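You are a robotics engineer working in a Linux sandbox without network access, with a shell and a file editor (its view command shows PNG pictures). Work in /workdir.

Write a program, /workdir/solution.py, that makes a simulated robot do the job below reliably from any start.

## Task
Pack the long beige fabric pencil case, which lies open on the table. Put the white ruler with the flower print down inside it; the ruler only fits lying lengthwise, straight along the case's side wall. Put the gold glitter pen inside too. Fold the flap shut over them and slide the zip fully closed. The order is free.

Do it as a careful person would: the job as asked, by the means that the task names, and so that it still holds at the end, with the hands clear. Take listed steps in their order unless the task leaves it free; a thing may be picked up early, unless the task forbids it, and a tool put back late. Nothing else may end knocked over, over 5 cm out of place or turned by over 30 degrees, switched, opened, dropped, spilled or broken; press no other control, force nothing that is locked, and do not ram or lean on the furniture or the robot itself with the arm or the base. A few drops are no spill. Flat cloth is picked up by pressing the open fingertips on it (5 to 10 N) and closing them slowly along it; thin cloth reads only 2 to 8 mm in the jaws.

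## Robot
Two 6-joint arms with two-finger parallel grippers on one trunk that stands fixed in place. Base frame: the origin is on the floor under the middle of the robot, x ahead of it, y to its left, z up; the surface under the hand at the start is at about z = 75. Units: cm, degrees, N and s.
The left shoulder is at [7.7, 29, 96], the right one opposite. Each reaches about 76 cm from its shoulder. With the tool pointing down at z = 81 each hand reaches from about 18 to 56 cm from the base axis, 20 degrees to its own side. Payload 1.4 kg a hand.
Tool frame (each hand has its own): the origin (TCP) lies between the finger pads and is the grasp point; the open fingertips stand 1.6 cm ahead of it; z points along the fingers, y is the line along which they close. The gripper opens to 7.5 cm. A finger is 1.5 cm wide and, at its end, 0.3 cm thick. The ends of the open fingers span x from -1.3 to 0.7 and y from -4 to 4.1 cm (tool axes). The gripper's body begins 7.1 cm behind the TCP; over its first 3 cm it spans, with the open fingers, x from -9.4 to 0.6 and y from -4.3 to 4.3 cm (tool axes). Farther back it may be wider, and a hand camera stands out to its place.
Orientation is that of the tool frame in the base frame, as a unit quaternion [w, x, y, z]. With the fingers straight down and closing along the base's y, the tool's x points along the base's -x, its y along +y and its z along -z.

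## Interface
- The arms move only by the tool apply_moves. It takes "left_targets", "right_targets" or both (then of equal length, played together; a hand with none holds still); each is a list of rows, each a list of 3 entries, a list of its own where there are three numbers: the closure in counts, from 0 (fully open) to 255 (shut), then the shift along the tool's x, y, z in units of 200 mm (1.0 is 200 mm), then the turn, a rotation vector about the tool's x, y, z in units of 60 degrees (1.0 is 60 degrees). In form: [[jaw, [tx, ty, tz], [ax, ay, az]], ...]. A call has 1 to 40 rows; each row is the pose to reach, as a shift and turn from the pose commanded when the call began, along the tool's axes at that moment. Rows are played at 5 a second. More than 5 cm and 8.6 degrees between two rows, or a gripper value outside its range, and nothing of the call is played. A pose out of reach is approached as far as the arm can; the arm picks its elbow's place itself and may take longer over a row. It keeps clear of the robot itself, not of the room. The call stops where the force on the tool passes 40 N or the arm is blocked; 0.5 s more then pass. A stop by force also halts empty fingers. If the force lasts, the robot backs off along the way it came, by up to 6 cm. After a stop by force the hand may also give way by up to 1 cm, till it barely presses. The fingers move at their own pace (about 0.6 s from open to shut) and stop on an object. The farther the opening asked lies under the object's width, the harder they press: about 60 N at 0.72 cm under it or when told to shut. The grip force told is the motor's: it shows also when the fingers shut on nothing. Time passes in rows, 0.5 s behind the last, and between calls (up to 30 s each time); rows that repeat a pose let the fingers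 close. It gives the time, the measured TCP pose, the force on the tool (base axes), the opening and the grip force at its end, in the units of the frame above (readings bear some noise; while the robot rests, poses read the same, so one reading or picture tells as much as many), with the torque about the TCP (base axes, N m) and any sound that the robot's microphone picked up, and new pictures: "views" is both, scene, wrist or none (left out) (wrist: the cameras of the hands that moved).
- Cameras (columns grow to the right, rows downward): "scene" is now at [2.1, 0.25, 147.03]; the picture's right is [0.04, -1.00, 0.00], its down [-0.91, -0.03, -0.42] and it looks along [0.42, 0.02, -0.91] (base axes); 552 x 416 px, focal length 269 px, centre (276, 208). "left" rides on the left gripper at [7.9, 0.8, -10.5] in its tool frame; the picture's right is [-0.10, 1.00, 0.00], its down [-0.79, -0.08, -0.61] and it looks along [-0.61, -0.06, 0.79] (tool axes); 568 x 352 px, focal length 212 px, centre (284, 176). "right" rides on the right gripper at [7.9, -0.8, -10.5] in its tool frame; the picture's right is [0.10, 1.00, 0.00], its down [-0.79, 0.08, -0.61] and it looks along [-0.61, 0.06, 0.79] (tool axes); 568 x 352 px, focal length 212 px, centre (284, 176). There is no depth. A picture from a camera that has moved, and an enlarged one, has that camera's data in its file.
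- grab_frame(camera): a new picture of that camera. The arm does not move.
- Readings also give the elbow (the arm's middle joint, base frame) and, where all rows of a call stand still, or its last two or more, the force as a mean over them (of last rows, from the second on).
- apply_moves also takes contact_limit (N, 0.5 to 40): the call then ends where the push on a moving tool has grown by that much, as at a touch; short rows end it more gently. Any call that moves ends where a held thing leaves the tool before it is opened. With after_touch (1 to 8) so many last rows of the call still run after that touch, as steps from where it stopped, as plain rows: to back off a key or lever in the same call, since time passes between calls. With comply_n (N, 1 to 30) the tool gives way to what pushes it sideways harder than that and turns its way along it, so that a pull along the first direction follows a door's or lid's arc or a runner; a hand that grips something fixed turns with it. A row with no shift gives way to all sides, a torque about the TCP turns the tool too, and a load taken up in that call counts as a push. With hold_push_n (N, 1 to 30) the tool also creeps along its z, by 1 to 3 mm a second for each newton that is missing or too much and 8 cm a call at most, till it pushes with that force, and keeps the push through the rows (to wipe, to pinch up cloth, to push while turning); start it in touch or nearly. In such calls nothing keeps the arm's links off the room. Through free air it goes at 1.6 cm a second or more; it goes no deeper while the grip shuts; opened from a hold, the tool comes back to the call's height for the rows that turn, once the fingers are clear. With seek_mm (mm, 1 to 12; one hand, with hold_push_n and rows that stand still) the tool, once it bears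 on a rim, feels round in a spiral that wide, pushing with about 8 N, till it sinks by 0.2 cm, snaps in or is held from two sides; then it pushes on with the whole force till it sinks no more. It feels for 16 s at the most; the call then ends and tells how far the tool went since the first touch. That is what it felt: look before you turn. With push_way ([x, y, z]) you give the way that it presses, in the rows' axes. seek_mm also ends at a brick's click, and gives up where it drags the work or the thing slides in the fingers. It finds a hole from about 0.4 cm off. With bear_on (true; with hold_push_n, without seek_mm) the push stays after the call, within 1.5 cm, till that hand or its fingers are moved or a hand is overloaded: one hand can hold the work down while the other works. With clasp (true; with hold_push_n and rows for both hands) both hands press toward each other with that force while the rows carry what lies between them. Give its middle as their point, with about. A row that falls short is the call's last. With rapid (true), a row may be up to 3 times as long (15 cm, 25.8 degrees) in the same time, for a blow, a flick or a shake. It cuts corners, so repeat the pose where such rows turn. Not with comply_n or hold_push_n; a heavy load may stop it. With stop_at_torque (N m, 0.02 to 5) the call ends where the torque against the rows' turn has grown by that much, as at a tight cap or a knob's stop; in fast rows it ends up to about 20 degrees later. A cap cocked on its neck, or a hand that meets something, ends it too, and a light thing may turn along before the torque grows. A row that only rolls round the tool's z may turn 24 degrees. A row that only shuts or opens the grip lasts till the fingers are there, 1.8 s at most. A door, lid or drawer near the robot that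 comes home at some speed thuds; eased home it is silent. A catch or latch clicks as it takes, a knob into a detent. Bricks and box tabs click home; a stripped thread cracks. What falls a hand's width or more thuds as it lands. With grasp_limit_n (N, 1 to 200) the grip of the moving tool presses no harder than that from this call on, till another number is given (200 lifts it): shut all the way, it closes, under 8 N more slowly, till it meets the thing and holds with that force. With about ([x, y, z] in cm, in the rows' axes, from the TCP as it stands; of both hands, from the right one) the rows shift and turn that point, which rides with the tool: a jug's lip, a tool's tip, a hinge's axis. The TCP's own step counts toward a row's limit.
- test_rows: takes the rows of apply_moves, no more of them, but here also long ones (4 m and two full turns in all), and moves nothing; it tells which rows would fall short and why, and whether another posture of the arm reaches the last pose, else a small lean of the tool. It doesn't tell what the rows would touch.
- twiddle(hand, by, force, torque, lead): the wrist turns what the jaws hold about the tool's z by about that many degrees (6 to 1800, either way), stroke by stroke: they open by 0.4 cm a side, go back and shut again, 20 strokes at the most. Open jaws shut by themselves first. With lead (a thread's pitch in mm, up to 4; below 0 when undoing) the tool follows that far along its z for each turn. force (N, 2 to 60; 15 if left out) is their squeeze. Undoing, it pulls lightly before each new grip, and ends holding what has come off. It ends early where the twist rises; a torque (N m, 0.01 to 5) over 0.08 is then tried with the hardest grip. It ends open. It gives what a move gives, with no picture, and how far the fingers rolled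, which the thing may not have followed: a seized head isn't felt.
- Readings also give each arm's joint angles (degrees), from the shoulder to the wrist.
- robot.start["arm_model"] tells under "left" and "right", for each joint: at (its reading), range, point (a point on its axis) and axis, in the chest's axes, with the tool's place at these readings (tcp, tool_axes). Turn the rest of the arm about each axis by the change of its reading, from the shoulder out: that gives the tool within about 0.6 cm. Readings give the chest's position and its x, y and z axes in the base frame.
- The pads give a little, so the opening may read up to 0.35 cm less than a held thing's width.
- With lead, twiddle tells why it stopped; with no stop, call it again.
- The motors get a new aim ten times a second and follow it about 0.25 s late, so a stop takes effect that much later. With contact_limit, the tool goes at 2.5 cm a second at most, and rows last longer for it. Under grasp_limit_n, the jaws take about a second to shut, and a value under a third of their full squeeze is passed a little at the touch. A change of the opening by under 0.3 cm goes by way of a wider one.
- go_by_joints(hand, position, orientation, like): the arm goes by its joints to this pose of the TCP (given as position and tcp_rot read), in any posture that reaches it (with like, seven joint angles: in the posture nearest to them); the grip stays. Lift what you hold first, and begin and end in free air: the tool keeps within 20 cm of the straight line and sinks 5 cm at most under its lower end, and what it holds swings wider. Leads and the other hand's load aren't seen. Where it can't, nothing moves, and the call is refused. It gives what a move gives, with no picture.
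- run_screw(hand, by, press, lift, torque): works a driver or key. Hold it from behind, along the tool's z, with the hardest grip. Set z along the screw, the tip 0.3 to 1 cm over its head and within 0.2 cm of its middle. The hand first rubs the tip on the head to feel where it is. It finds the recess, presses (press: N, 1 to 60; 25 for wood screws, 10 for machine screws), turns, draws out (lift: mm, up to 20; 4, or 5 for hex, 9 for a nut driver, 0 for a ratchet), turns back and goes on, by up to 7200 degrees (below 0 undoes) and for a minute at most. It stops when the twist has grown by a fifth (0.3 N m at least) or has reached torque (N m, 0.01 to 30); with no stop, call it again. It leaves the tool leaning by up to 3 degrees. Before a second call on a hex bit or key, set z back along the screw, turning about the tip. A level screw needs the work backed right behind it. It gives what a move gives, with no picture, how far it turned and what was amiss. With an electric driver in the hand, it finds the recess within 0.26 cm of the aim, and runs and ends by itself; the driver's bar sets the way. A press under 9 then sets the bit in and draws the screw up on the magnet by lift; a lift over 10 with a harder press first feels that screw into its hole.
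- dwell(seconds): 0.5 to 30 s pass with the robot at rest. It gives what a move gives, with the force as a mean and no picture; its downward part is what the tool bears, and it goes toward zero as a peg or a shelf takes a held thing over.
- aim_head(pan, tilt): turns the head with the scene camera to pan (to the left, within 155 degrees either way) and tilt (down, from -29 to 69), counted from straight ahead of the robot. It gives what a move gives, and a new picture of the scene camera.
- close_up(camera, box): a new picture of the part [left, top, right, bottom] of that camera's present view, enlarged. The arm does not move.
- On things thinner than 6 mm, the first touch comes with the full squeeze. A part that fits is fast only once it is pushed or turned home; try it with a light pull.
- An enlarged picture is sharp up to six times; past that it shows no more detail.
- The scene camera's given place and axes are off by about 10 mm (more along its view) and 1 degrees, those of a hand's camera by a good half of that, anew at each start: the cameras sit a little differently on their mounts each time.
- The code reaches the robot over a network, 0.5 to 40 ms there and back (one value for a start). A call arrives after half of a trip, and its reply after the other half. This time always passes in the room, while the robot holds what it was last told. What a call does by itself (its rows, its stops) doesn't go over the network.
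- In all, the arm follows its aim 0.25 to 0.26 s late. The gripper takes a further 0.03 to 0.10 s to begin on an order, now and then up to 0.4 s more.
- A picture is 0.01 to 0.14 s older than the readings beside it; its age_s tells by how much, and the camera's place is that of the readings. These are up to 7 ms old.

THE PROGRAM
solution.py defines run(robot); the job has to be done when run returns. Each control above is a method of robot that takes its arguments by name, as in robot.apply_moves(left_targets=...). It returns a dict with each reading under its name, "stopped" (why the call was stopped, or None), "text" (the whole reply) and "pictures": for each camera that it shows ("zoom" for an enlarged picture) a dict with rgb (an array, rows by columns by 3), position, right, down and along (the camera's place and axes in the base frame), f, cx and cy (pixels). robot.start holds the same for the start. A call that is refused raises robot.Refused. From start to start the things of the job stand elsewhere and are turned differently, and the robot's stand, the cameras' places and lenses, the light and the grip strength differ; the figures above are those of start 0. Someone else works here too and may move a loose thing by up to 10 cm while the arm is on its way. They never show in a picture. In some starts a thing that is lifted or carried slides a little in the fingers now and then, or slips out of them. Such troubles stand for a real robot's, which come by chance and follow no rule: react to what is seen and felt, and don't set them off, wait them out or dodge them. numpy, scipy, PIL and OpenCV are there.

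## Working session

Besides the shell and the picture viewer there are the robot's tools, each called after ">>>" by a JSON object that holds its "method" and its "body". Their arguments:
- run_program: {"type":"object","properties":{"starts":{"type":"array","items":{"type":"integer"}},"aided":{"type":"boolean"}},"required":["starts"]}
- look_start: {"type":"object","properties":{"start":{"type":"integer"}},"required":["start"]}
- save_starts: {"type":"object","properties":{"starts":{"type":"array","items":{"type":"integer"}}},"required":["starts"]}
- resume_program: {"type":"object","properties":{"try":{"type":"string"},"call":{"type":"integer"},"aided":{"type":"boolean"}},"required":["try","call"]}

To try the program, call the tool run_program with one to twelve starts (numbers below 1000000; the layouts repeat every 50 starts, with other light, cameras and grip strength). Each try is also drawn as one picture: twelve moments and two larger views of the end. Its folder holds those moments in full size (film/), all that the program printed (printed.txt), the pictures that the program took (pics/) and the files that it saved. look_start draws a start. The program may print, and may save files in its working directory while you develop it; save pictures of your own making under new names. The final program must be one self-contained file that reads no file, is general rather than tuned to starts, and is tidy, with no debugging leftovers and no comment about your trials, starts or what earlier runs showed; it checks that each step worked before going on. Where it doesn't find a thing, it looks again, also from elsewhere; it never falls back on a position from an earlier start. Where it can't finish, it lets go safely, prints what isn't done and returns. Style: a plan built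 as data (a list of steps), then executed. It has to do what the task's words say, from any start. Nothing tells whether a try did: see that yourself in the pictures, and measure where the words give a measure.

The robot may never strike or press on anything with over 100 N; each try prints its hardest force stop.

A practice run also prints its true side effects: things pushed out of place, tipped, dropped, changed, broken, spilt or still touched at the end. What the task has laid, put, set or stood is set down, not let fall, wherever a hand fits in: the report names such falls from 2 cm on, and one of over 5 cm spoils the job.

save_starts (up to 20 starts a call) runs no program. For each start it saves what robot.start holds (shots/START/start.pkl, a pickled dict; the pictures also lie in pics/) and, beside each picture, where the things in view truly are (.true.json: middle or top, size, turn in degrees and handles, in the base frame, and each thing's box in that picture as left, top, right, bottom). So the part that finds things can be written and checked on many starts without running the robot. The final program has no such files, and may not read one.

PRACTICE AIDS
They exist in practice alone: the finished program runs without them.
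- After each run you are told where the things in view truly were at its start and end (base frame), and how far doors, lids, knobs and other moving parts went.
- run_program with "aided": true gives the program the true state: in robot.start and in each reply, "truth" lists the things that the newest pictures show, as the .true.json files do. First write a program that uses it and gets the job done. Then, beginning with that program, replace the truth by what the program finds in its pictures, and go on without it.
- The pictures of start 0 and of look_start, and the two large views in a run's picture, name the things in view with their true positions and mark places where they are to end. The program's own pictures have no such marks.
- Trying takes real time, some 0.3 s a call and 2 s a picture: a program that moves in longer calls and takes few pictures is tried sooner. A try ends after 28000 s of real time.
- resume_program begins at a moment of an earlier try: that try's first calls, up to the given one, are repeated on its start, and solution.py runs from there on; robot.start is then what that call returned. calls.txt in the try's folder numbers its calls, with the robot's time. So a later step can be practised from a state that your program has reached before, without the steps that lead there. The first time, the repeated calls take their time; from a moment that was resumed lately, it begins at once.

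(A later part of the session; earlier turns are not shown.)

View /workdir/runs/046_start1138/film.png

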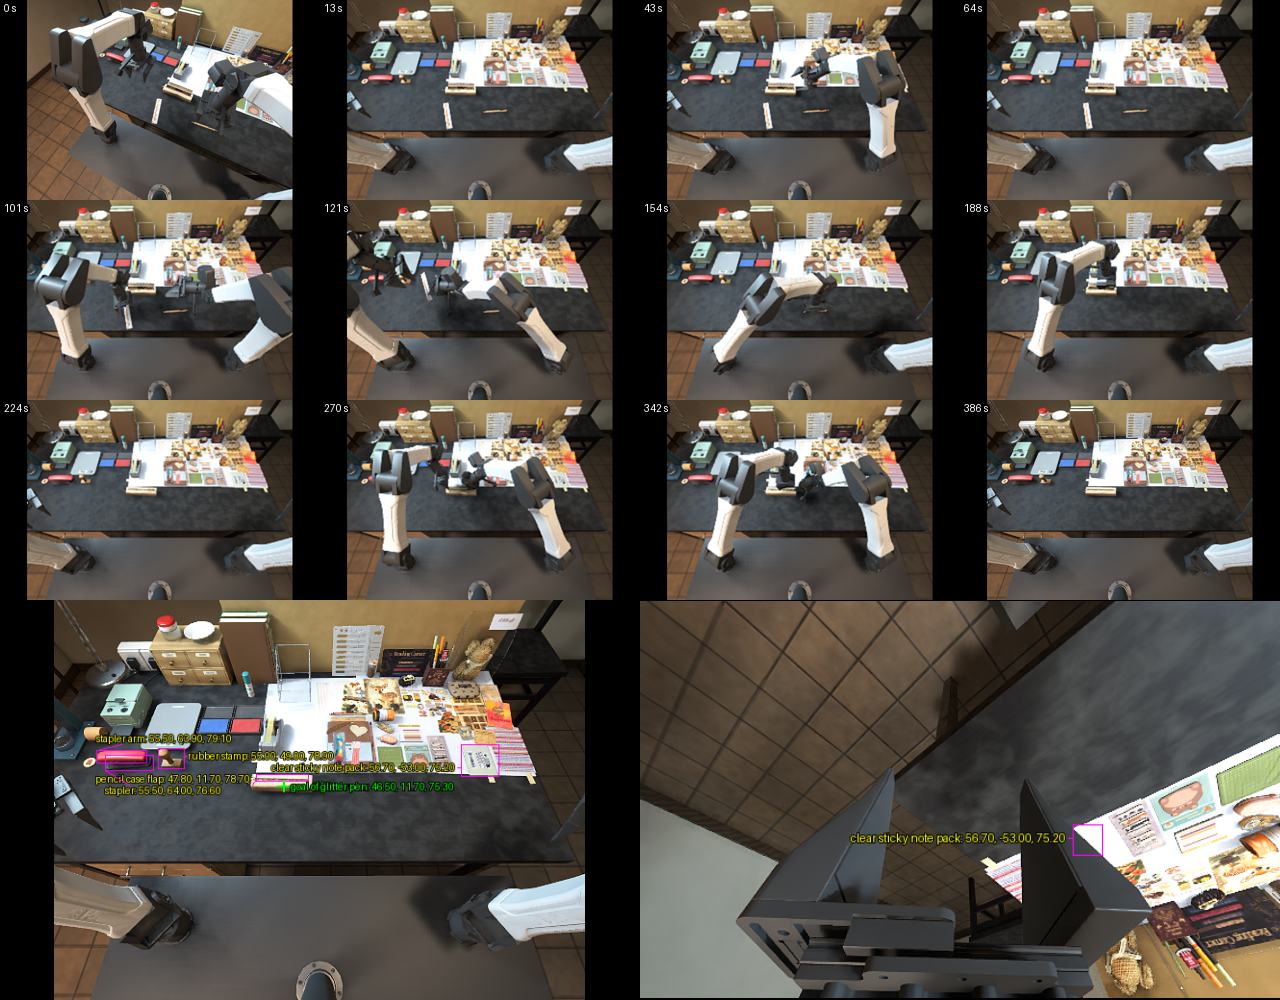

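```bash
cd /workdir && cat src/a_base.py src/b_vision.py
```

```text
"""Packs the ruler and the pen into the pencil case, folds its flap shut and closes its zip.

Poses are 4 x 4 matrices in the base frame; units are cm, degrees and N. A thing's frame has its origin on the desk
under its middle, and its x along its length. The zip closes toward the case's +x, and the flap is on its -y side.
"""
import collections
import contextlib
import itertools

import cv2
import numpy as np
from scipy.ndimage import gaussian_filter
from scipy.optimize import least_squares
from scipy.spatial.distance import cdist
from scipy.spatial.transform import Rotation

DESK = 75.0
TIP = 1.6  # from the TCP to the fingertips
inv, norm = np.linalg.inv, np.linalg.norm


# ---------------------------------------- poses and the arms' geometry

def shift(x=0.0, y=0.0, z=0.0):
    pose = np.eye(4)
    pose[:3, 3] = x, y, z
    return pose


def turn(x=0.0, y=0.0, z=0.0):
    """The pose turned by this rotation vector, in degrees."""
    pose = np.eye(4)
    pose[:3, :3] = cv2.Rodrigues(np.radians([float(x), float(y), float(z)]))[0]
    return pose


def frame(position, axes):
    pose = shift(*position)
    pose[:3, :3] = axes
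    return pose


def carry(pose, points):
    """The points, given in the pose's frame, in the frame that the pose is given in."""
    return np.asarray(points, float) @ pose[:3, :3].T + pose[:3, 3]


def rotation_vector(pose):
    return Rotation.from_matrix(pose[:3, :3]).as_rotvec(degrees=True)


def apart(a, b):
    """Distance and angle between two poses."""
    return norm(a[:3, 3] - b[:3, 3]), norm(rotation_vector(inv(a) @ b))


SIDES = {'left': 1, 'right': -1}
UPPER_ARM, FOREARM, ELBOW_BEND, WRIST_LINK = 26.4, 25.22, 13.76, 7.4
WRIST = np.array([-4.4, 0.0, -16.63])  # where the last two joints' axes meet, in the tool's frame
UP = np.array([0.0, 0.0, 1.0])


def arm_root(side):
    return np.array([6.0, 30.0 * SIDES[side], 96.0])


def solve(side, pose):
    """The joint angles (swing, shoulder, elbow, pitch, yaw, roll) that bring the tool to this pose."""
    wrist = carry(pose, WRIST) - arm_root(side)
    swing = np.arctan2(wrist[1], wrist[0])
    out = np.array([np.cos(swing), np.sin(swing), 0.0])
    x, y, z = pose[:3, :3].T
    yaw = np.arcsin(np.clip(z[1] * out[0] - z[0] * out[1], -1, 1))
    dip = np.arctan2(z @ out, z[2]) % (2 * np.pi)
    far, high = wrist @ out - 2 - WRIST_LINK * np.sin(dip), wrist[2] - WRIST_LINK * np.cos(dip)
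    span = np.hypot(far, high)
    bend = np.arccos(np.clip((span ** 2 - UPPER_ARM ** 2 - FOREARM ** 2) / (2 * UPPER_ARM * FOREARM), -1, 1))
    shoulder = np.arctan2(far, high) - np.arctan2(FOREARM * np.sin(bend), UPPER_ARM + FOREARM * np.cos(bend))
    elbow = bend + np.radians(ELBOW_BEND)
    across = out * np.cos(dip) - UP * np.sin(dip)
    return np.degrees([swing, shoulder, elbow, dip - shoulder - elbow, yaw, np.arctan2(y @ across, x @ across)])


def forearm(side, q):
    """The pose of the forearm's far end at these joint angles."""
    swing, shoulder, elbow = q[:3]
    pose = shift(*arm_root(side)) @ turn(z=swing) @ shift(x=2) @ turn(y=shoulder) @ shift(z=UPPER_ARM)
    return pose @ turn(y=elbow - ELBOW_BEND) @ shift(z=FOREARM)


def place(side, q):
    """The tool's pose at these joint angles."""
    pitch, yaw, roll = q[3:]
    wrist = forearm(side, q) @ turn(y=pitch + ELBOW_BEND) @ shift(z=WRIST_LINK)
    return wrist @ turn(x=-yaw) @ turn(z=-roll) @ shift(*-WRIST)


def between(a, b, step, angle):
    """Evenly spaced poses from a (left out) to b."""
    distance, twist = apart(a, b)
    count = int(max(distance / step, twist / angle)) + 1
    vector = rotation_vector(inv(a) @ b)
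    return [frame(a[:3, 3] + t * (b[:3, 3] - a[:3, 3]), (a @ turn(*(t * vector)))[:3, :3])
            for t in np.arange(1, count + 1) / count]


def hand(x, y, z, pitch=0):
    """The tool pointing down with its fingertips here and its camera toward -x; pitch lowers the camera."""
    return shift(x, y, z) @ turn(y=180 - pitch) @ shift(z=-TIP)
from a_base import *
from scipy.ndimage import gaussian_filter


# ---------------------------------------- fitting shapes to pictures

class View:
    """A picture, with the pose of its camera."""

    def __init__(self, picture, pose=None):
        self.rgb = picture['rgb'].astype(np.float32)
        self.f, self.centre = picture['f'], np.array([picture['cx'], picture['cy']]) - 0.5
        axes = np.array([picture['right'], picture['down'], picture['along']]).T
        self.pose = frame(picture['position'], Rotation.from_matrix(axes).as_matrix()) if pose is None else pose
        self.soft = cv2.GaussianBlur(self.rgb, (0, 0), 0.7)
        self.clear = np.ones(self.rgb.shape[:2], np.uint8)

    def pixels(self, points):
        """Where points given in the camera's frame show."""
        return points[..., :2] / np.maximum(points[..., 2:], 0.5) * self.f + self.centre

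    def project(self, points):
        return self.pixels(carry(inv(self.pose), points))

    def hide(self, points, margin=4):
        """Marks what this convex body covers as not to be used."""
        hull = cv2.convexHull(self.project(points).round().astype(np.int32))
        cv2.fillConvexPoly(self.clear, hull, 0)
        cv2.polylines(self.clear, [hull], True, 0, 2 * margin)

    def hide_balls(self, balls):
        for middle, radius in zip(carry(inv(self.pose), balls[:, :3]), balls[:, 3]):
            if middle[2] > radius:
                size = int(self.f * radius / middle[2])
                cv2.circle(self.clear, self.pixels(middle).astype(int).tolist(), size, 0, -1)

    def sees(self, pixels):
        return sample(self.clear, pixels, cv2.INTER_NEAREST, cv2.BORDER_CONSTANT) > 0

    def likeness(self, shape, pose):
        """How much more each pixel's colour belongs inside the shape's silhouette than around it, from 0 to 1."""
        inside = np.zeros_like(self.clear)
        for body in shape:
            cv2.fillConvexPoly(inside, cv2.convexHull(self.pixels(carry(pose, body)).round().astype(np.int32)), 1)
        depth = cv2.distanceTransform(inside, cv2.DIST_L2, 3) - cv2.distanceTransform(1 - inside, cv2.DIST_L2, 3)
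        red, green, blue = np.log(self.soft + 12).transpose(2, 0, 1)
        colour = np.ravel_multi_index(np.int32([(red + green + blue) * 8 / 3 - 20, (red - blue) * 25 + 14,
                                                (red + blue - 2 * green) * 12 + 6]), (25, 40, 12), mode='clip')
        shares = []
        for zone in (depth > min(2, depth.max() / 3), (depth < -4) & (depth > -28)):
            counts = np.bincount(colour[zone & (self.clear > 0)], minlength=12000).reshape(25, 40, 12)
            shares.append(gaussian_filter(counts / max(counts.sum(), 1), 1.0).ravel() + 2e-5)
        return cv2.GaussianBlur(np.float32(shares[0] / sum(shares))[colour], (0, 0), 0.8)


def slope(image, pixels, normals, width=1.0):
    """How much the image rises over the width against the normals."""
    along, half = normals[..., ::-1] * [1.5, -1.5], width / 2 * normals
    spots = (pixels - along, pixels, pixels + along)
    return sum(sample(image, spot - half) - sample(image, spot + half) for spot in spots) / 3


def sample(image, pixels, how=cv2.INTER_LINEAR, border=cv2.BORDER_REPLICATE):
    grid = np.float32(pixels).reshape(len(pixels), -1, 2)
    return cv2.remap(image, grid, None, how, borderMode=border).reshape(np.shape(pixels)[:-1] + image.shape[2:])


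def along_chain(view, pose, chain, spacing):
    """Points on a chain of corners, and the normals to its right in the picture."""
    chain = np.asarray(chain, float)
    lengths = np.r_[0, np.cumsum(norm(np.diff(chain, axis=0), axis=1))]
    marks = np.arange(spacing / 2, lengths[-1], spacing)
    points, ahead = (np.stack([np.interp(marks + d, lengths, c) for c in chain.T], 1) for d in (0, 0.01))
    way = view.pixels(carry(pose, ahead)) - view.pixels(carry(pose, points))
    return points, way[:, ::-1] * [1, -1] / np.maximum(norm(way, axis=1, keepdims=True), 1e-9)


def outline(view, pose, bodies, spacing=0.3):
    """Points on the silhouette of convex bodies, with the outward normals in the picture."""
    corners = [np.float32(view.pixels(carry(pose, body))) for body in bodies]
    orders = [cv2.convexHull(c, returnPoints=False).ravel() for c in corners]
    points, normals = [], []
    for k, (body, order) in enumerate(zip(bodies, orders)):
        p, n = along_chain(view, pose, body[np.r_[order, order[0]]], spacing)
        keep = np.ones(len(p), bool)
        for j in set(range(len(bodies))) - {k}:
            hull = corners[j][orders[j]]
            keep &= [cv2.pointPolygonTest(hull, tuple(u), True) < -1 for u in view.pixels(carry(pose, p)) + 3 * n]
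        points.append(p[keep])
        normals.append(n[keep])
    return np.vstack(points), np.vstack(normals)


def fit(view, edges, strength, pose_of, spread, reaches, x=None):
    """Moves a model onto the picture's edges, searching as far as the reaches (pixels), one after the other.

    pose_of(x) is the model's pose in the camera's frame, with x about zero within spread. edges(pose) gives
    points on its edges with their normals, and strength(pixels, normals) rates an edge there from 0 to 1.
    Returns x, whose last entry is how far the edges bleed outward, and the share of the points that lie on one.
    """
    spread = np.r_[spread, 0.6]
    x = np.zeros(len(spread)) if x is None else x
    for reach in reaches:
        pose, steps = pose_of(x[:-1]), np.arange(-reach - 0.5, reach + 0.6, 0.5)
        points, normals = edges(pose)
        base = view.pixels(carry(pose, points)) + x[-1] * normals
        seen = view.sees(base)
        if seen.sum() < 12:
            return x, 0.0
        points, normals = points[seen], normals[seen]
        profile = strength(base[seen, None] + steps[:, None] * normals[:, None], normals[:, None])

        def across(x):
            return (view.pixels(carry(pose_of(x[:-1]), points)) * normals).sum(1) + x[-1]

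        middle = profile[:, 1:-1]
        peaks = np.where((middle >= profile[:, :-2]) & (middle > profile[:, 2:]), middle, 0)
        rows, peak = np.arange(len(points)), (peaks * np.exp(-(steps[1:-1] / reach) ** 2)).argmax(1)
        a, b, c = (profile[rows, peak + k] for k in range(3))
        found = across(x) + steps[peak + 1] + np.clip(0.25 * (a - c) / np.minimum(a - 2 * b + c, -1e-6), -0.25, 0.25)
        trust = np.clip(3 * peaks[rows, peak] - 0.3, 0, 1)
        jacobian = np.stack([(across(x + 1e-3 * d) - across(x)) / 1e-3 for d in np.eye(len(x))], 1)
        for _ in range(3):
            miss = found - across(x)
            weight = trust / (1 + (miss / (0.3 + 0.3 * reach)) ** 2) / (2 + 0.1 * reach ** 2)
            x = x + np.linalg.solve(jacobian.T * weight @ jacobian + np.diag(spread ** -2.0),
                                    jacobian.T @ (weight * miss) - x / spread ** 2)
    return x, float(np.mean(trust * (abs(found - across(x)) < 1.0 + view.f / 500)))


MOUNTS = {'left': shift(7.925, 0.756, -10.435) @ turn(-28.44, -31.38, 91.77),
          'right': shift(7.906, -0.772, -10.452) @ turn(-30.58, -27.73, 81.12)}
FINGER = np.array([[-4.47, 0, -4.2], [-0.84, 0, 1.21], [-0.05, 0, 1.5], [0.5, 0.15, 1.72], [0.5, 0.32, 1.55],
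                   [0.5, 0.81, -1.1], [0.5, 2.2, -4.45]])


def finger(sign, gap):
    """The outline of a finger as its hand's camera sees it, in the tool's frame."""
    return (FINGER + [0, gap / 2, 0]) * [1, sign, 1]


def find_mount(side, pictures):
    """The camera's place on the hand, from the edges of the open fingers that all these pictures share."""
    views = [View(picture) for picture in pictures]
    logs = [np.log(cv2.GaussianBlur(v.rgb, (0, 0), 0.8) + 15) for v in views]

    def strength(pixels, normals):
        slopes = [norm(sample(log, pixels + normals / 2) - sample(log, pixels - normals / 2), axis=-1) for log in logs]
        return np.mean([s / (s + 0.1) for s in slopes], axis=0)

    def edges(pose):
        chains = [along_chain(views[0], pose, finger(sign, 7.5)[::sign], 0.2) for sign in (1, -1)]
        return [np.vstack(part) for part in zip(*chains)]

    points, normals = edges(inv(MOUNTS[side]))
    shifts = np.mgrid[-12:13, -12:13, -16:17:4].reshape(3, -1).T / 10
    scores = strength(views[0].pixels(carry(inv(MOUNTS[side]), points[::2]) - shifts[:, None]), normals[::2]).mean(1)
    rough = MOUNTS[side] @ shift(*shifts[scores.argmax()])

    def mount(x):
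        return rough @ shift(*x[:3]) @ turn(*x[3:6])

    x, quality = fit(views[0], edges, strength, lambda x: inv(mount(x)), [0.5] * 3 + [0.4] * 3, (4, 3, 2, 2, 1.5))
    return mount(x), quality


def fingers(gap):
    return np.vstack([finger(sign, gap) for sign in (1, -1)])


def hand_view(picture, tool, mount, gap):
    """A hand camera's picture, with the gripper masked."""
    view = View(picture, tool @ mount)
    for sign in (1, -1):
        root = [[0.5, sign * (gap / 2 + 3.0), -6.0], [-4.5, sign * gap / 2, -6.0]]
        view.hide(carry(tool, np.vstack([finger(sign, gap), root])))
    view.clear[max(int(view.project(carry(tool, [0.6, 0, -5.0]))[1]), 0):] = 0
    return view


def prism(xs, section):
    """The points of a cross-section (y, z) at each of the xs."""
    return np.array([[x, y, z] for x in xs for y, z in section])


def rounded(half_width, half_height, middle, power=2.0, count=20):
    """An oval cross-section about this height; a higher power makes it more square."""
    angles = np.linspace(0, 2 * np.pi, count, endpoint=False)
    ring = np.stack([np.cos(angles), np.sin(angles)], 1)
    return ring / (abs(ring) ** power).sum(1, keepdims=True) ** (1 / power) * [half_width, half_height] + [0, middle]


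# A shape is a list of convex bodies, each given by its corners.
BODY = np.vstack([prism((-9.2, 9.2), rounded(2.39, 2.05, 2.02, 3.6)),
                  prism((-7.7, 7.7), rounded(2.44, 2.09, 2.02, 3.6))])
FLAP = prism((-7.92, 7.92), [(-2.62, 2.67), (-3.32, 3.33), (-3.97, 4.76)])
RULER = prism((-8.2, 8.2), [(-1.55, 0), (1.55, 0), (1.55, 0.2), (-1.55, 0.2)])
BARREL = prism((-6.1, 6.1), rounded(0.55, 0.55, 0.55, count=12))
PEN_ENDS = prism((-7.45, 7.45), rounded(0.24, 0.24, 0.55, count=8))
OPEN_CASE, SHUT_CASE = [BODY, FLAP], [BODY]
SHAPES = {'case': [OPEN_CASE, SHUT_CASE], 'ruler': [[RULER]], 'pen': [[BARREL, PEN_ENDS]]}
CORNERS = {name: np.vstack(shapes[0]) for name, shapes in SHAPES.items()}
BRIGHT, WARM = np.float32([(1.5, 0, -0.5), (2.8, 0, -2.7)])  # tones that tell things from dark and from white ground


def rough_places(view, tone, shape, guess, span, yaws, count, cell=0.2):
    """The best matches (score, place) of the shape, on the desk within span (x, y) of the guess and turned by a yaw.

    A match has more of the tone (weights for red, green and blue) inside its outline than outside.
    """
    height = DESK + np.vstack(shape)[:, 2].mean()
    rim = int(15 / cell)
    nx, ny = (int(s / cell) + rim for s in span)
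    grid = np.mgrid[-nx:nx + 1, -ny:ny + 1].transpose(1, 2, 0) * cell + guess[:2, 3]
    pixels = view.project(np.dstack([grid, np.full(grid.shape[:2], height)]))
    from_above = cv2.GaussianBlur(sample(view.soft, pixels) @ tone, (0, 0), 1.0)
    slopes = np.stack(np.gradient(from_above), -1) * view.sees(pixels)[..., None]
    slopes = cv2.GaussianBlur(np.float32(slopes / (norm(slopes, axis=-1, keepdims=True) + 6)), (0, 0), 0.2 / cell)
    eye, maps = view.pose[:3, 3], []

    def on_level(pixels):
        rays = np.c_[(pixels - view.centre) / view.f, np.ones(len(pixels))] @ view.pose[:3, :3].T
        return (eye + rays * (height - eye[2]) / np.minimum(rays[:, 2:], -1e-3))[:, :2]

    for yaw in yaws:
        pose = inv(view.pose) @ guess @ turn(z=yaw)
        points, normals = outline(view, pose, shape, 0.7)
        pixels = view.pixels(carry(pose, points))
        spots = on_level(pixels)
        tangents = on_level(pixels + 0.1 * normals[:, ::-1] * [1, -1]) - spots
        inward = tangents[:, ::-1] * [1, -1] / np.maximum(norm(tangents, axis=1, keepdims=True), 1e-9)
        inward *= -np.sign((inward * (on_level(pixels + 0.1 * normals) - spots)).sum(1, keepdims=True))
        cells = np.clip(np.round((spots - guess[:2, 3]) / cell).astype(int) + rim, 0, 2 * rim)
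        maps.append(sum(slopes[i:i + 2 * (nx - rim) + 1, j:j + 2 * (ny - rim) + 1] @ np.float32(n)
                        for (i, j), n in zip(cells, inward)) / len(cells))
    maps, places, near = np.array(maps), [], int(1.5 / cell)
    for _ in range(count):
        k, i, j = np.unravel_index(maps.argmax(), maps.shape)
        pose = shift((i - nx + rim) * cell, (j - ny + rim) * cell) @ guess @ turn(z=yaws[k])
        places.append((float(maps[k, i, j]), pose))
        alike = np.cos(np.radians(np.subtract(yaws, yaws[k]))) > 0.9
        maps[alike, max(i - near, 0):i + near, max(j - near, 0):j + near] = -1
    return places


def match(view, shape, pose_of, spread, reach=16):
    """Fits the shape first to where its colours end, then to the sharp edges. Returns x and the quality."""
    def by_colour(pixels, normals):
        return slope(likeness, pixels, normals, 3.0)

    def by_step(pixels, normals):
        middle = pixels[:, [pixels.shape[1] // 2]]
        step = slope(view.soft, middle, normals, 5.0)
        rise = (slope(view.soft, pixels, normals) * step).sum(-1) / (norm(step, axis=-1) + 1e-3)
        return rise / (abs(rise) + 6) * np.clip(2 * slope(likeness, middle, normals, 6.0) + 0.2, 0, 1)

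    def edges(pose):
        return outline(view, pose, shape)

    x = np.zeros(len(spread) + 1)
    for reaches in ((reach, reach, 0.7 * reach), (0.7 * reach, reach / 2, 6, 4, 3, 3)):
        likeness = view.likeness(shape, pose_of(x[:-1]))
        x, _ = fit(view, edges, by_colour, pose_of, spread, reaches, x)
    return fit(view, edges, by_step, pose_of, spread, (2.5, 2, 2), x)


def refine(view, shape, guess, spread, reach=12):
    """Fits the shape's pose, which may shift and turn from the guess by the spread. Returns quality and pose."""
    def moved(x):
        return guess @ shift(*x[:3]) @ turn(*x[3:6])

    x, quality = match(view, shape, lambda x: inv(view.pose) @ moved(x), spread, reach)
    return quality, moved(x)


def search(view, shape, guess, spread, span=3.0, yaws=range(-9, 10, 3)):
    """The best fit of a shape that lies on the desk near the guess."""
    starts = [guess] + [start for tone, count in ((BRIGHT, 2), (WARM, 1))
                        for _, start in rough_places(view, tone, shape, guess, (span, span), yaws, count)]
    return max((refine(view, shape, start, spread) for start in starts), key=lambda found: found[0])
```

```bash
cd /workdir && cat src/c_arm.py src/d_find.py
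```

```text
from b_vision import *


# ---------------------------------------- moving an arm

class Trouble(Exception):
    """A step went wrong in a way that a new try may mend."""


def require(condition, trouble):
    if not condition:
        raise Trouble(trouble)


class Arm:
    """One arm. Its poses are true ones: those of the joint readings plus their measured offsets."""

    PLAY = np.array([0.22, 0.56, 0.40, 0.22, 0.27, 0.26])  # how far friction makes each joint trail its command
    STIFFNESS = np.array([70, 70, 70, 11.5, 10.5, 10])  # N m a radian
    MOST_GIVE, MOST_TILT = 8.8, 15.0  # a joint, or the tool, that is farther from its command may count as blocked
    HOUSING = np.array([[x, y, z] for x, z in ((-9.4, -7.1), (0.6, -7.1), (7, -8), (10.5, -10))
                        for y in (-4.3, 0, 4.3)])  # the underside of the gripper's body and its camera
    BALLS = np.array([[0, 0, 0.6, 1.0], [-1.2, 0, -2, 2.0], [-2, 0, -4.5, 3.0], [-4.4, 0, -13, 4.0],
                      [-4.4, 0, -18, 5.0], [3, 0, -12, 2.5], [8.5, 0, -10.5, 3.0]]
                     + [[x, y, -8.6, 2.8] for x in (-7, -2) for y in (-2, 2)])

    def __init__(self, job, side):
        self.job, self.robot, self.side = job, job.robot, side
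        self.offsets, self.mount = np.zeros(6), MOUNTS[side]
        self.jaw = 0
        self.balked = []  # poses that the arm has failed to reach
        self.load, self.held, self.width = None, None, None  # what it holds, its pose in the hand, and the jaws' gap
        self.forget_command()
        self.goal = self.pose

    def forget_command(self):
        self.command, self.slack, self.drift = self.read, np.zeros(6), np.zeros(6)

    def reading(self, name):
        return self.job.reply[f'{self.side}_{name}']

    @property
    def read(self):
        w, x, y, z = self.reading('tcp_rot')
        return frame(self.reading('position'), Rotation.from_quat([x, y, z, w]).as_matrix())

    @property
    def angles(self):
        return solve(self.side, self.read)

    @property
    def pose(self):
        return place(self.side, self.angles + self.offsets)

    @property
    def gap(self):
        return self.reading('finger_gap')

    @property
    def holds(self):
        return self.load is not None and abs(self.gap - self.width) < min(0.4, 0.6 * self.width)

    def joints(self, pose):
        return solve(self.side, pose) - self.offsets

    def give(self, pose, force):
        """How far each soft joint gives way when the fingertips push so, and how many times the limit that is."""
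        q = solve(self.side, pose)
        tips = np.array([carry(place(self.side, q + step), [0, 0, TIP]) for step in np.eye(7, 6)])
        torques = np.degrees((tips[:6] - tips[6]) / 100) @ force
        give = np.degrees(torques / self.STIFFNESS)
        return give, max(abs(give).max() / self.MOST_GIVE, abs(give[1:4].sum()) / self.MOST_TILT, 1)

    def strained(self, pose, force):
        """The pose to aim for, so that the fingertips push with this force where they are."""
        give, excess = self.give(pose, force)
        return place(self.side, solve(self.side, pose) + give / excess)

    def ease(self, poses):
        """The room (up to 20) that these poses leave to the joints' limits and the trunk; -inf if it is too little.

        Poses like those that the arm has failed to reach rate lower.
        """
        q = np.array([self.joints(pose) for pose in poses])
        trunk = min((carry(pose, [WRIST, self.mount[:3, 3]])[:, 0] - [21, 19]).min() for pose in poses)
        room = min(q[:, 2].min() - 31, 165 - q[:, 2].max(), ([88, 88, 118] - abs(q[:, 3:])).min(), 4 * trunk)
        unlike = [min(norm((pose - bad) * [1, 1, 1, 0.05]) for pose in poses) for bad in self.balked]
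        return min(room, 20) - 25 * np.exp(-2 * np.square(unlike)).sum() if room >= 4 else -np.inf

    def height(self, pose):
        """How high over the desk the lowest part of the hand and its load is in this pose."""
        parts = [self.HOUSING, fingers(self.gap)] + ([carry(self.held, CORNERS[self.load])] if self.load else [])
        return carry(pose, np.vstack(parts))[:, 2].min() - DESK

    def balls(self, pose):
        """Balls (x, y, z, radius) that enclose the hand and the forearm in this pose."""
        lower = carry(forearm(self.side, self.joints(pose)), np.outer([0, -6, -12, -18], UP))
        return np.r_[np.c_[carry(pose, self.BALLS[:, :3]), self.BALLS[:, 3]], np.c_[lower, np.full(4, 4.5)]]

    def send(self, commands, **options):
        """Plays the commanded poses as rows."""
        for first in range(0, len(commands), 40):
            part = commands[first:first + 40]
            steps = [inv(self.command) @ pose for pose in part]
            rows = [[self.jaw, (step[:3, 3] / 20).tolist(), (rotation_vector(step) / 60).tolist()] for step in steps]
            reply = self.job.reply = self.robot.apply_moves(**{self.side + '_targets': rows}, **options)
            self.command = part[-1]
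            dev_send(self, reply, len(part))  # DEV
            if reply['stopped'] or 'out of reach' in reply['text']:
                print('   >>', reply['stopped'], [l[:230] for l in reply['text'].split('\n') if 'reach' in l])  # DEV
                for arm in self.job.arms if reply['stopped'] else [self]:
                    arm.forget_command()
                distance, angle = apart(self.read, commands[-1])
                if reply['stopped'] or distance > 2 or angle > 5:
                    self.goal, why = self.pose, reply['stopped'] or 'out of reach'
                    if 'left the tool' not in why:
                        self.balked.append(commands[-1])
                    raise Trouble(f'the {self.side} arm stopped short: {why}')

    def follow(self, path, free=True):
        """Follows the poses, leading each joint by its friction. In free air it learns what lag is left."""
        q, commands, last = self.angles, [], self.command
        for pose in path:
            before, q = q, self.joints(pose)
            self.slack = np.clip(self.slack + np.sign(q - before) * np.maximum(abs(q - before) - 0.06, 0) / 0.08, -1, 1)
            command = place(self.side, q + self.PLAY * self.slack + self.drift)
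            commands += between(last, command, 4.8, 8.4)
            last = command
        self.goal = path[-1]
        self.send(commands)
        if free:
            self.drift += np.clip(np.where(abs(self.slack) > 0.9, 0.6, 0.3) * (q - self.angles), -0.5, 0.5)

    def line(self, *poses, step=2.0, free=True):
        """Goes straight from pose to pose."""
        self.follow([p for a, b in zip((self.goal,) + poses, poses) for p in between(a, b, step, 3 * step)], free)

    def miss(self):
        """Where the fingertips are, from where they should be."""
        return carry(self.pose, [0, 0, TIP]) - carry(self.goal, [0, 0, TIP])

    def correct(self, within=0.12):
        """Corrects until the fingertips are this near to where they should be."""
        for _ in range(3):
            if norm(self.miss()) > within or apart(self.pose, self.goal)[1] > 4 * within:
                self.follow([self.goal])

    def settle(self, pose, within=0.12, step=2.0):
        self.line(pose, step=step)
        self.correct(within)

    def press(self, depth, limit):
        """Goes down, by the limit at most, until the command lies this deep under what the fingertips meet."""
        while self.miss()[2] < depth - 0.1 and limit > 0:
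            step = min(depth - self.miss()[2], limit)
            self.line(shift(z=-step) @ self.goal, step=0.5, free=False)
            limit -= step

    def push(self, force, move=(0, 0, 0)):
        """Pushes with this force on what the fingertips touch, while they move by so much and until the next move."""
        here = self.pose
        way = [self.strained(pose, force) for pose in between(here, shift(*move) @ here, 0.5, 1)]
        self.follow(between(here, self.strained(here, force), 1.5, 4) + way, free=False)
        self.goal = self.pose

    def travel(self, pose):
        """A long move: the joints turn evenly, the TCP keeps as straight as the reach allows, nothing swings low."""
        here, q0, q1 = self.pose, solve(self.side, self.pose), solve(self.side, pose)
        count = int(max(apart(here, pose)[0] / 3.5, abs(q1 - q0).max() / 6)) + 1

        def on_way(t, straightness):
            swung = place(self.side, q0 + t * (q1 - q0))
            bent = shift(*straightness * ((1 - t) * here + t * pose - swung)[:3, 3]) @ swung
            return shift(z=max((1 - t) * self.height(here) + t * self.height(pose) - self.height(bent), 0)) @ bent

        paths = [[on_way(t, straightness) for t in np.arange(1, count + 1) / count] for straightness in (1, 0.5, 0)]
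        self.follow(max(paths, key=lambda path: min(40, *(solve(self.side, pose)[2] for pose in path))))

    def park(self):
        """Goes out to its own side, clear of the desk, the other arm and the scene camera's view."""
        sign = SIDES[self.side]
        pose = shift(20, 50 * sign, 94) @ turn(z=45 * sign) @ hand(0, 0, 0)
        if apart(self.pose, pose)[0] > 5:
            self.aim_jaws(7.5)
            self.travel(pose)

    def aim_jaws(self, gap):
        """Sets the opening that the next move will ask for."""
        self.jaw = int(round(255 * (1 - min(gap, 7.5) / 7.5)))

    def grip(self, gap, force=None):
        """Sets the jaws to this opening; a force limits how hard they then press."""
        self.aim_jaws(gap)
        self.send([self.command] * 3, **({'grasp_limit_n': force} if force else {}))

    def picture(self):
        return self.robot.grab_frame(camera=self.side)['pictures'][self.side]

    def look(self, box=None):
        """The hand camera's view, or a close-up of it, with the gripper masked."""
        picture = self.robot.close_up(camera=self.side, box=box)['pictures']['zoom'] if box else self.picture()
        return hand_view(picture, self.pose, self.mount, self.gap)
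from c_arm import *
from scipy.optimize import least_squares


# ---------------------------------------- finding the things

def best(ways):
    """The way with the highest rating, which is its first entry."""
    return max(ways, key=lambda way: way[0])


def heading(pose):
    return np.degrees(np.arctan2(pose[1, 0], pose[0, 0]))


def level(pose):
    """The pose without its tilt."""
    return shift(*pose[:3, 3]) @ turn(z=heading(pose))


class Job:
    """What is known of the robot and of the things on the desk."""

    def __init__(self, robot):
        self.robot, self.reply = robot, robot.start
        self.arms = [Arm(self, side) for side in SIDES]
        self.loose = ['case', 'ruler', 'pen']
        self.places, self.shapes = {}, dict(SHAPES)
        self.home = None  # where the case lay before the hands touched it
        self.slider = None  # points between which the fingers last had the slider
        self.scene, self.scene_error = None, np.eye(4)

    def other(self, arm):
        return self.arms[1 - self.arms.index(arm)]


def box_around(view, points, margin, least):
    """The part of the picture around these points, for a close-up at least this many pixels wide."""
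    pixels, size = view.project(points), np.array(view.clear.shape[::-1])
    half = size * np.clip(max(np.ptp(pixels, axis=0) / size) * margin, least / size[0], 1) / 2
    middle = np.clip((pixels.min(0) + pixels.max(0)) / 2, half, size - half)
    return np.r_[middle - half, middle + half].astype(int).tolist()


def find_on_desk(job, view, name):
    """The thing's place in the scene camera's view, checked in a close-up, or None."""
    last, found = job.places.get(name), []
    yaws, flips = (np.arange(0, 360, 6), (0, 180)) if name == 'case' else (np.arange(0, 180, 4), (0,))
    if name == 'case' and last is not None:
        yaws, flips = heading(last) + np.arange(-60, 61, 6), (0,)
    for tone, shape in itertools.product((BRIGHT, WARM), job.shapes[name]):
        rough = [hit for y in (-30, 0, 30)
                 for hit in rough_places(view, tone, shape, shift(42, y, DESK), (20, 15), yaws, 3, 0.3)]
        for score, guess in sorted(rough, key=lambda hit: -hit[0])[:3]:
            box = box_around(view, carry(guess, CORNERS[name]), 1.6, 110)
            close = View(job.robot.close_up(camera='scene', box=box)['pictures']['zoom'])
            quality, pose = best(search(close, shape, guess @ turn(z=flip), [1, 1, 0.01, 0.01, 0.01, 4], 2)
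                                 for flip in flips)
            far = 0 if last is None else np.clip(apart(last, pose)[0] - 13, 0, 12)
            found.append((quality + score - far / 100, pose))
            if quality + score > 1.7:
                break
        print('survey', name, [round(f[0], 2) for f in found])  # DEV
        if best(found)[0] > 1.5:
            break
    rating, pose = best(found)
    return pose if rating > 1.4 else None


def lost_over_slot(job, name):
    """Tells whether the thing was last known to be right over the case's opening."""
    if name == 'case' or name not in job.places:
        return False
    return (abs((inv(job.places['case']) @ job.places[name])[:2, 3] - [0, -1]) < 3).all()


def survey(job):
    """Finds the things that lie on the desk with the scene camera, turning the head if one is missing."""
    for arm in job.arms:
        arm.park()
    found = {}
    for pan, tilt in ((0, 62), (25, 55), (-25, 55)):
        view = View(job.robot.aim_head(pan=pan, tilt=tilt)['pictures']['scene'])
        job.scene = job.scene if pan else view
        for arm in job.arms:
            view.hide_balls(arm.balls(arm.pose))
        for name in job.loose:
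            if found.get(name) is None:
                found[name] = find_on_desk(job, view, name)
            if found[name] is not None:
                view.hide(carry(found[name], CORNERS[name]), 1)
                job.places[name] = job.scene_error @ found[name]
        missing = [name for name in job.loose if found[name] is None]
        if not missing:
            return
    name = missing[0]
    require(lost_over_slot(job, name), f'the {name} is not seen on the desk')
    print(f'The {name} fell at the opening of the case and is not on the desk: it is taken to be inside.')
    job.loose.remove(name)


def viewpoints(arm, case, count=5):
    """Poses that show the arm the whole case, with joint angles as unlike as can be."""
    poses = [shift(*case[:3, 3]) @ turn(x, y) @ turn(z=z) @ hand(-3.5, 0, 14.5)
             for x in range(-45, 46, 15) for y in range(-45, 46, 15) for z in range(0, 360, 30) if np.hypot(x, y) < 55]
    poses = [pose for pose in poses if arm.height(pose) > 9.5 and arm.ease([pose]) > 10]
    require(poses, f'the {arm.side} hand can get no view of the case')
    angles = np.array([arm.joints(pose) for pose in poses]) * [1, 1, 1, 1, 1, 0.5]
    chosen = [int(np.argmin([pose[2, 2] for pose in poses]))]
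    while len(chosen) < count:
        chosen.append(int(norm(angles[:, None] - angles[chosen], axis=2).min(1).argmax()))
    return [poses[k] for k in sorted(chosen, key=lambda k: angles[k, 5])]


def calibrate(job):
    """Measures the hand cameras' places and the joints' offsets from views of the case, and the case's place."""
    shots = []
    for arm in job.arms:
        for pose in viewpoints(arm, job.places['case']):
            arm.travel(pose)
            shots.append((arm, arm.angles, arm.picture()))
        arm.park()
        arm.mount, quality = find_mount(arm.side, [picture for owner, _, picture in shots if owner is arm])
        print('mount', round(quality, 2))  # DEV
        require(quality > 0.6, f'the {arm.side} camera does not show its fingers')

    def sightings(case, offsets, spread, span):
        for arm, angles, picture in shots:
            k = job.arms.index(arm)
            tool = place(arm.side, angles + offsets[k])
            quality, pose = search(hand_view(picture, tool, arm.mount, 7.5), OPEN_CASE, case, spread, span)
            yield quality, k, angles, inv(tool) @ pose

    def misses(x):
        case = guess @ shift(*x[12:14]) @ turn(z=x[14])
        for quality, k, angles, seen in found:
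            miss = shift(z=-2) @ inv(case) @ place(job.arms[k].side, angles + x[6 * k:6 * k + 6]) @ seen @ shift(z=2)
            trust = np.clip(5 * quality - 3.5, 0.05, 1)
            yield trust * np.r_[miss[:3, 3] / 0.2, rotation_vector(miss) / [1.2, 0.7, 0.4]]

    ends = [job.places['case'] @ turn(z=z) for z in (0, 180)]
    found, guess = max(((list(sightings(case, np.zeros((2, 6)), [2, 2, 1, 3, 3, 4], 5)), case) for case in ends),
                       key=lambda pair: sum(sighting[0] for sighting in pair[0]))
    prior = np.r_[np.tile([0.8, 1.8, 2.0, 2.3, 1.2, 2.0], 2), 1.5, 1.5, 2.0]
    for again in (True, False):
        x = least_squares(lambda x: np.r_[np.ravel(list(misses(x))), x / prior], np.zeros(15), loss='soft_l1').x
        case, offsets = guess @ shift(*x[12:14]) @ turn(z=x[14]), x[:12].reshape(2, 6)
        print('calibration', x.round(1), 'q', np.round([f[0] for f in found], 2), 'res', np.sqrt(np.mean(np.square(list(misses(x))), 1)).round(1))  # DEV
        if again:
            found = list(sightings(case, offsets, [0.5, 0.5, 0.5, 2, 2, 1.5], 0.6))
    require(np.median([sighting[0] for sighting in found]) > 0.8 and np.median(np.abs(list(misses(x)))) < 1.5,
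            'the views of the case do not agree')
    job.scene_error = shift(*case[:3, 3] - guess[:3, 3])
    job.places = {name: job.scene_error @ pose for name, pose in job.places.items()} | {'case': case}
    job.home = case
    for arm, own in zip(job.arms, offsets):
        arm.offsets = own
        arm.goal = arm.pose


def sight(job, arm, name, span=3.0):
    """Takes the thing's place from the hand's camera. Returns the view and the first of its shapes that fits."""
    view = arm.look()
    if arm.load:
        view.hide(carry(arm.pose @ arm.held, CORNERS[arm.load]), 8)
    view.hide_balls(job.other(arm).balls(job.other(arm).pose))
    spread = [1, 1, 0.25, 0.7, 0.7, 3]
    fits = [(*search(view, shape, job.places[name], spread, span), shape) for shape in job.shapes[name]]
    quality, pose, shape = next(found for found in fits if found[0] > best(fits)[0] - 0.18)
    dev_sight(job, arm, name, view, quality, pose, shape)  # DEV
    require(quality > 0.7, f'the {name} is not where it was')
    job.places[name] = level(pose)
    return view, shape


def measure_load(arm, viewer, spread):
    """Measures, with the viewer's camera, how the thing lies in the arm's hand."""
    view = viewer.look()
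    if viewer is not arm:
        view.hide(carry(arm.pose, fingers(arm.gap)))
    quality, pose = refine(view, SHAPES[arm.load][0], arm.pose @ arm.held, spread, 20)
    dev_load(arm, view, quality, pose)  # DEV
    require(quality > 0.6, f'the {arm.load} is not seen in the hand')
    arm.held = inv(arm.pose) @ pose
```

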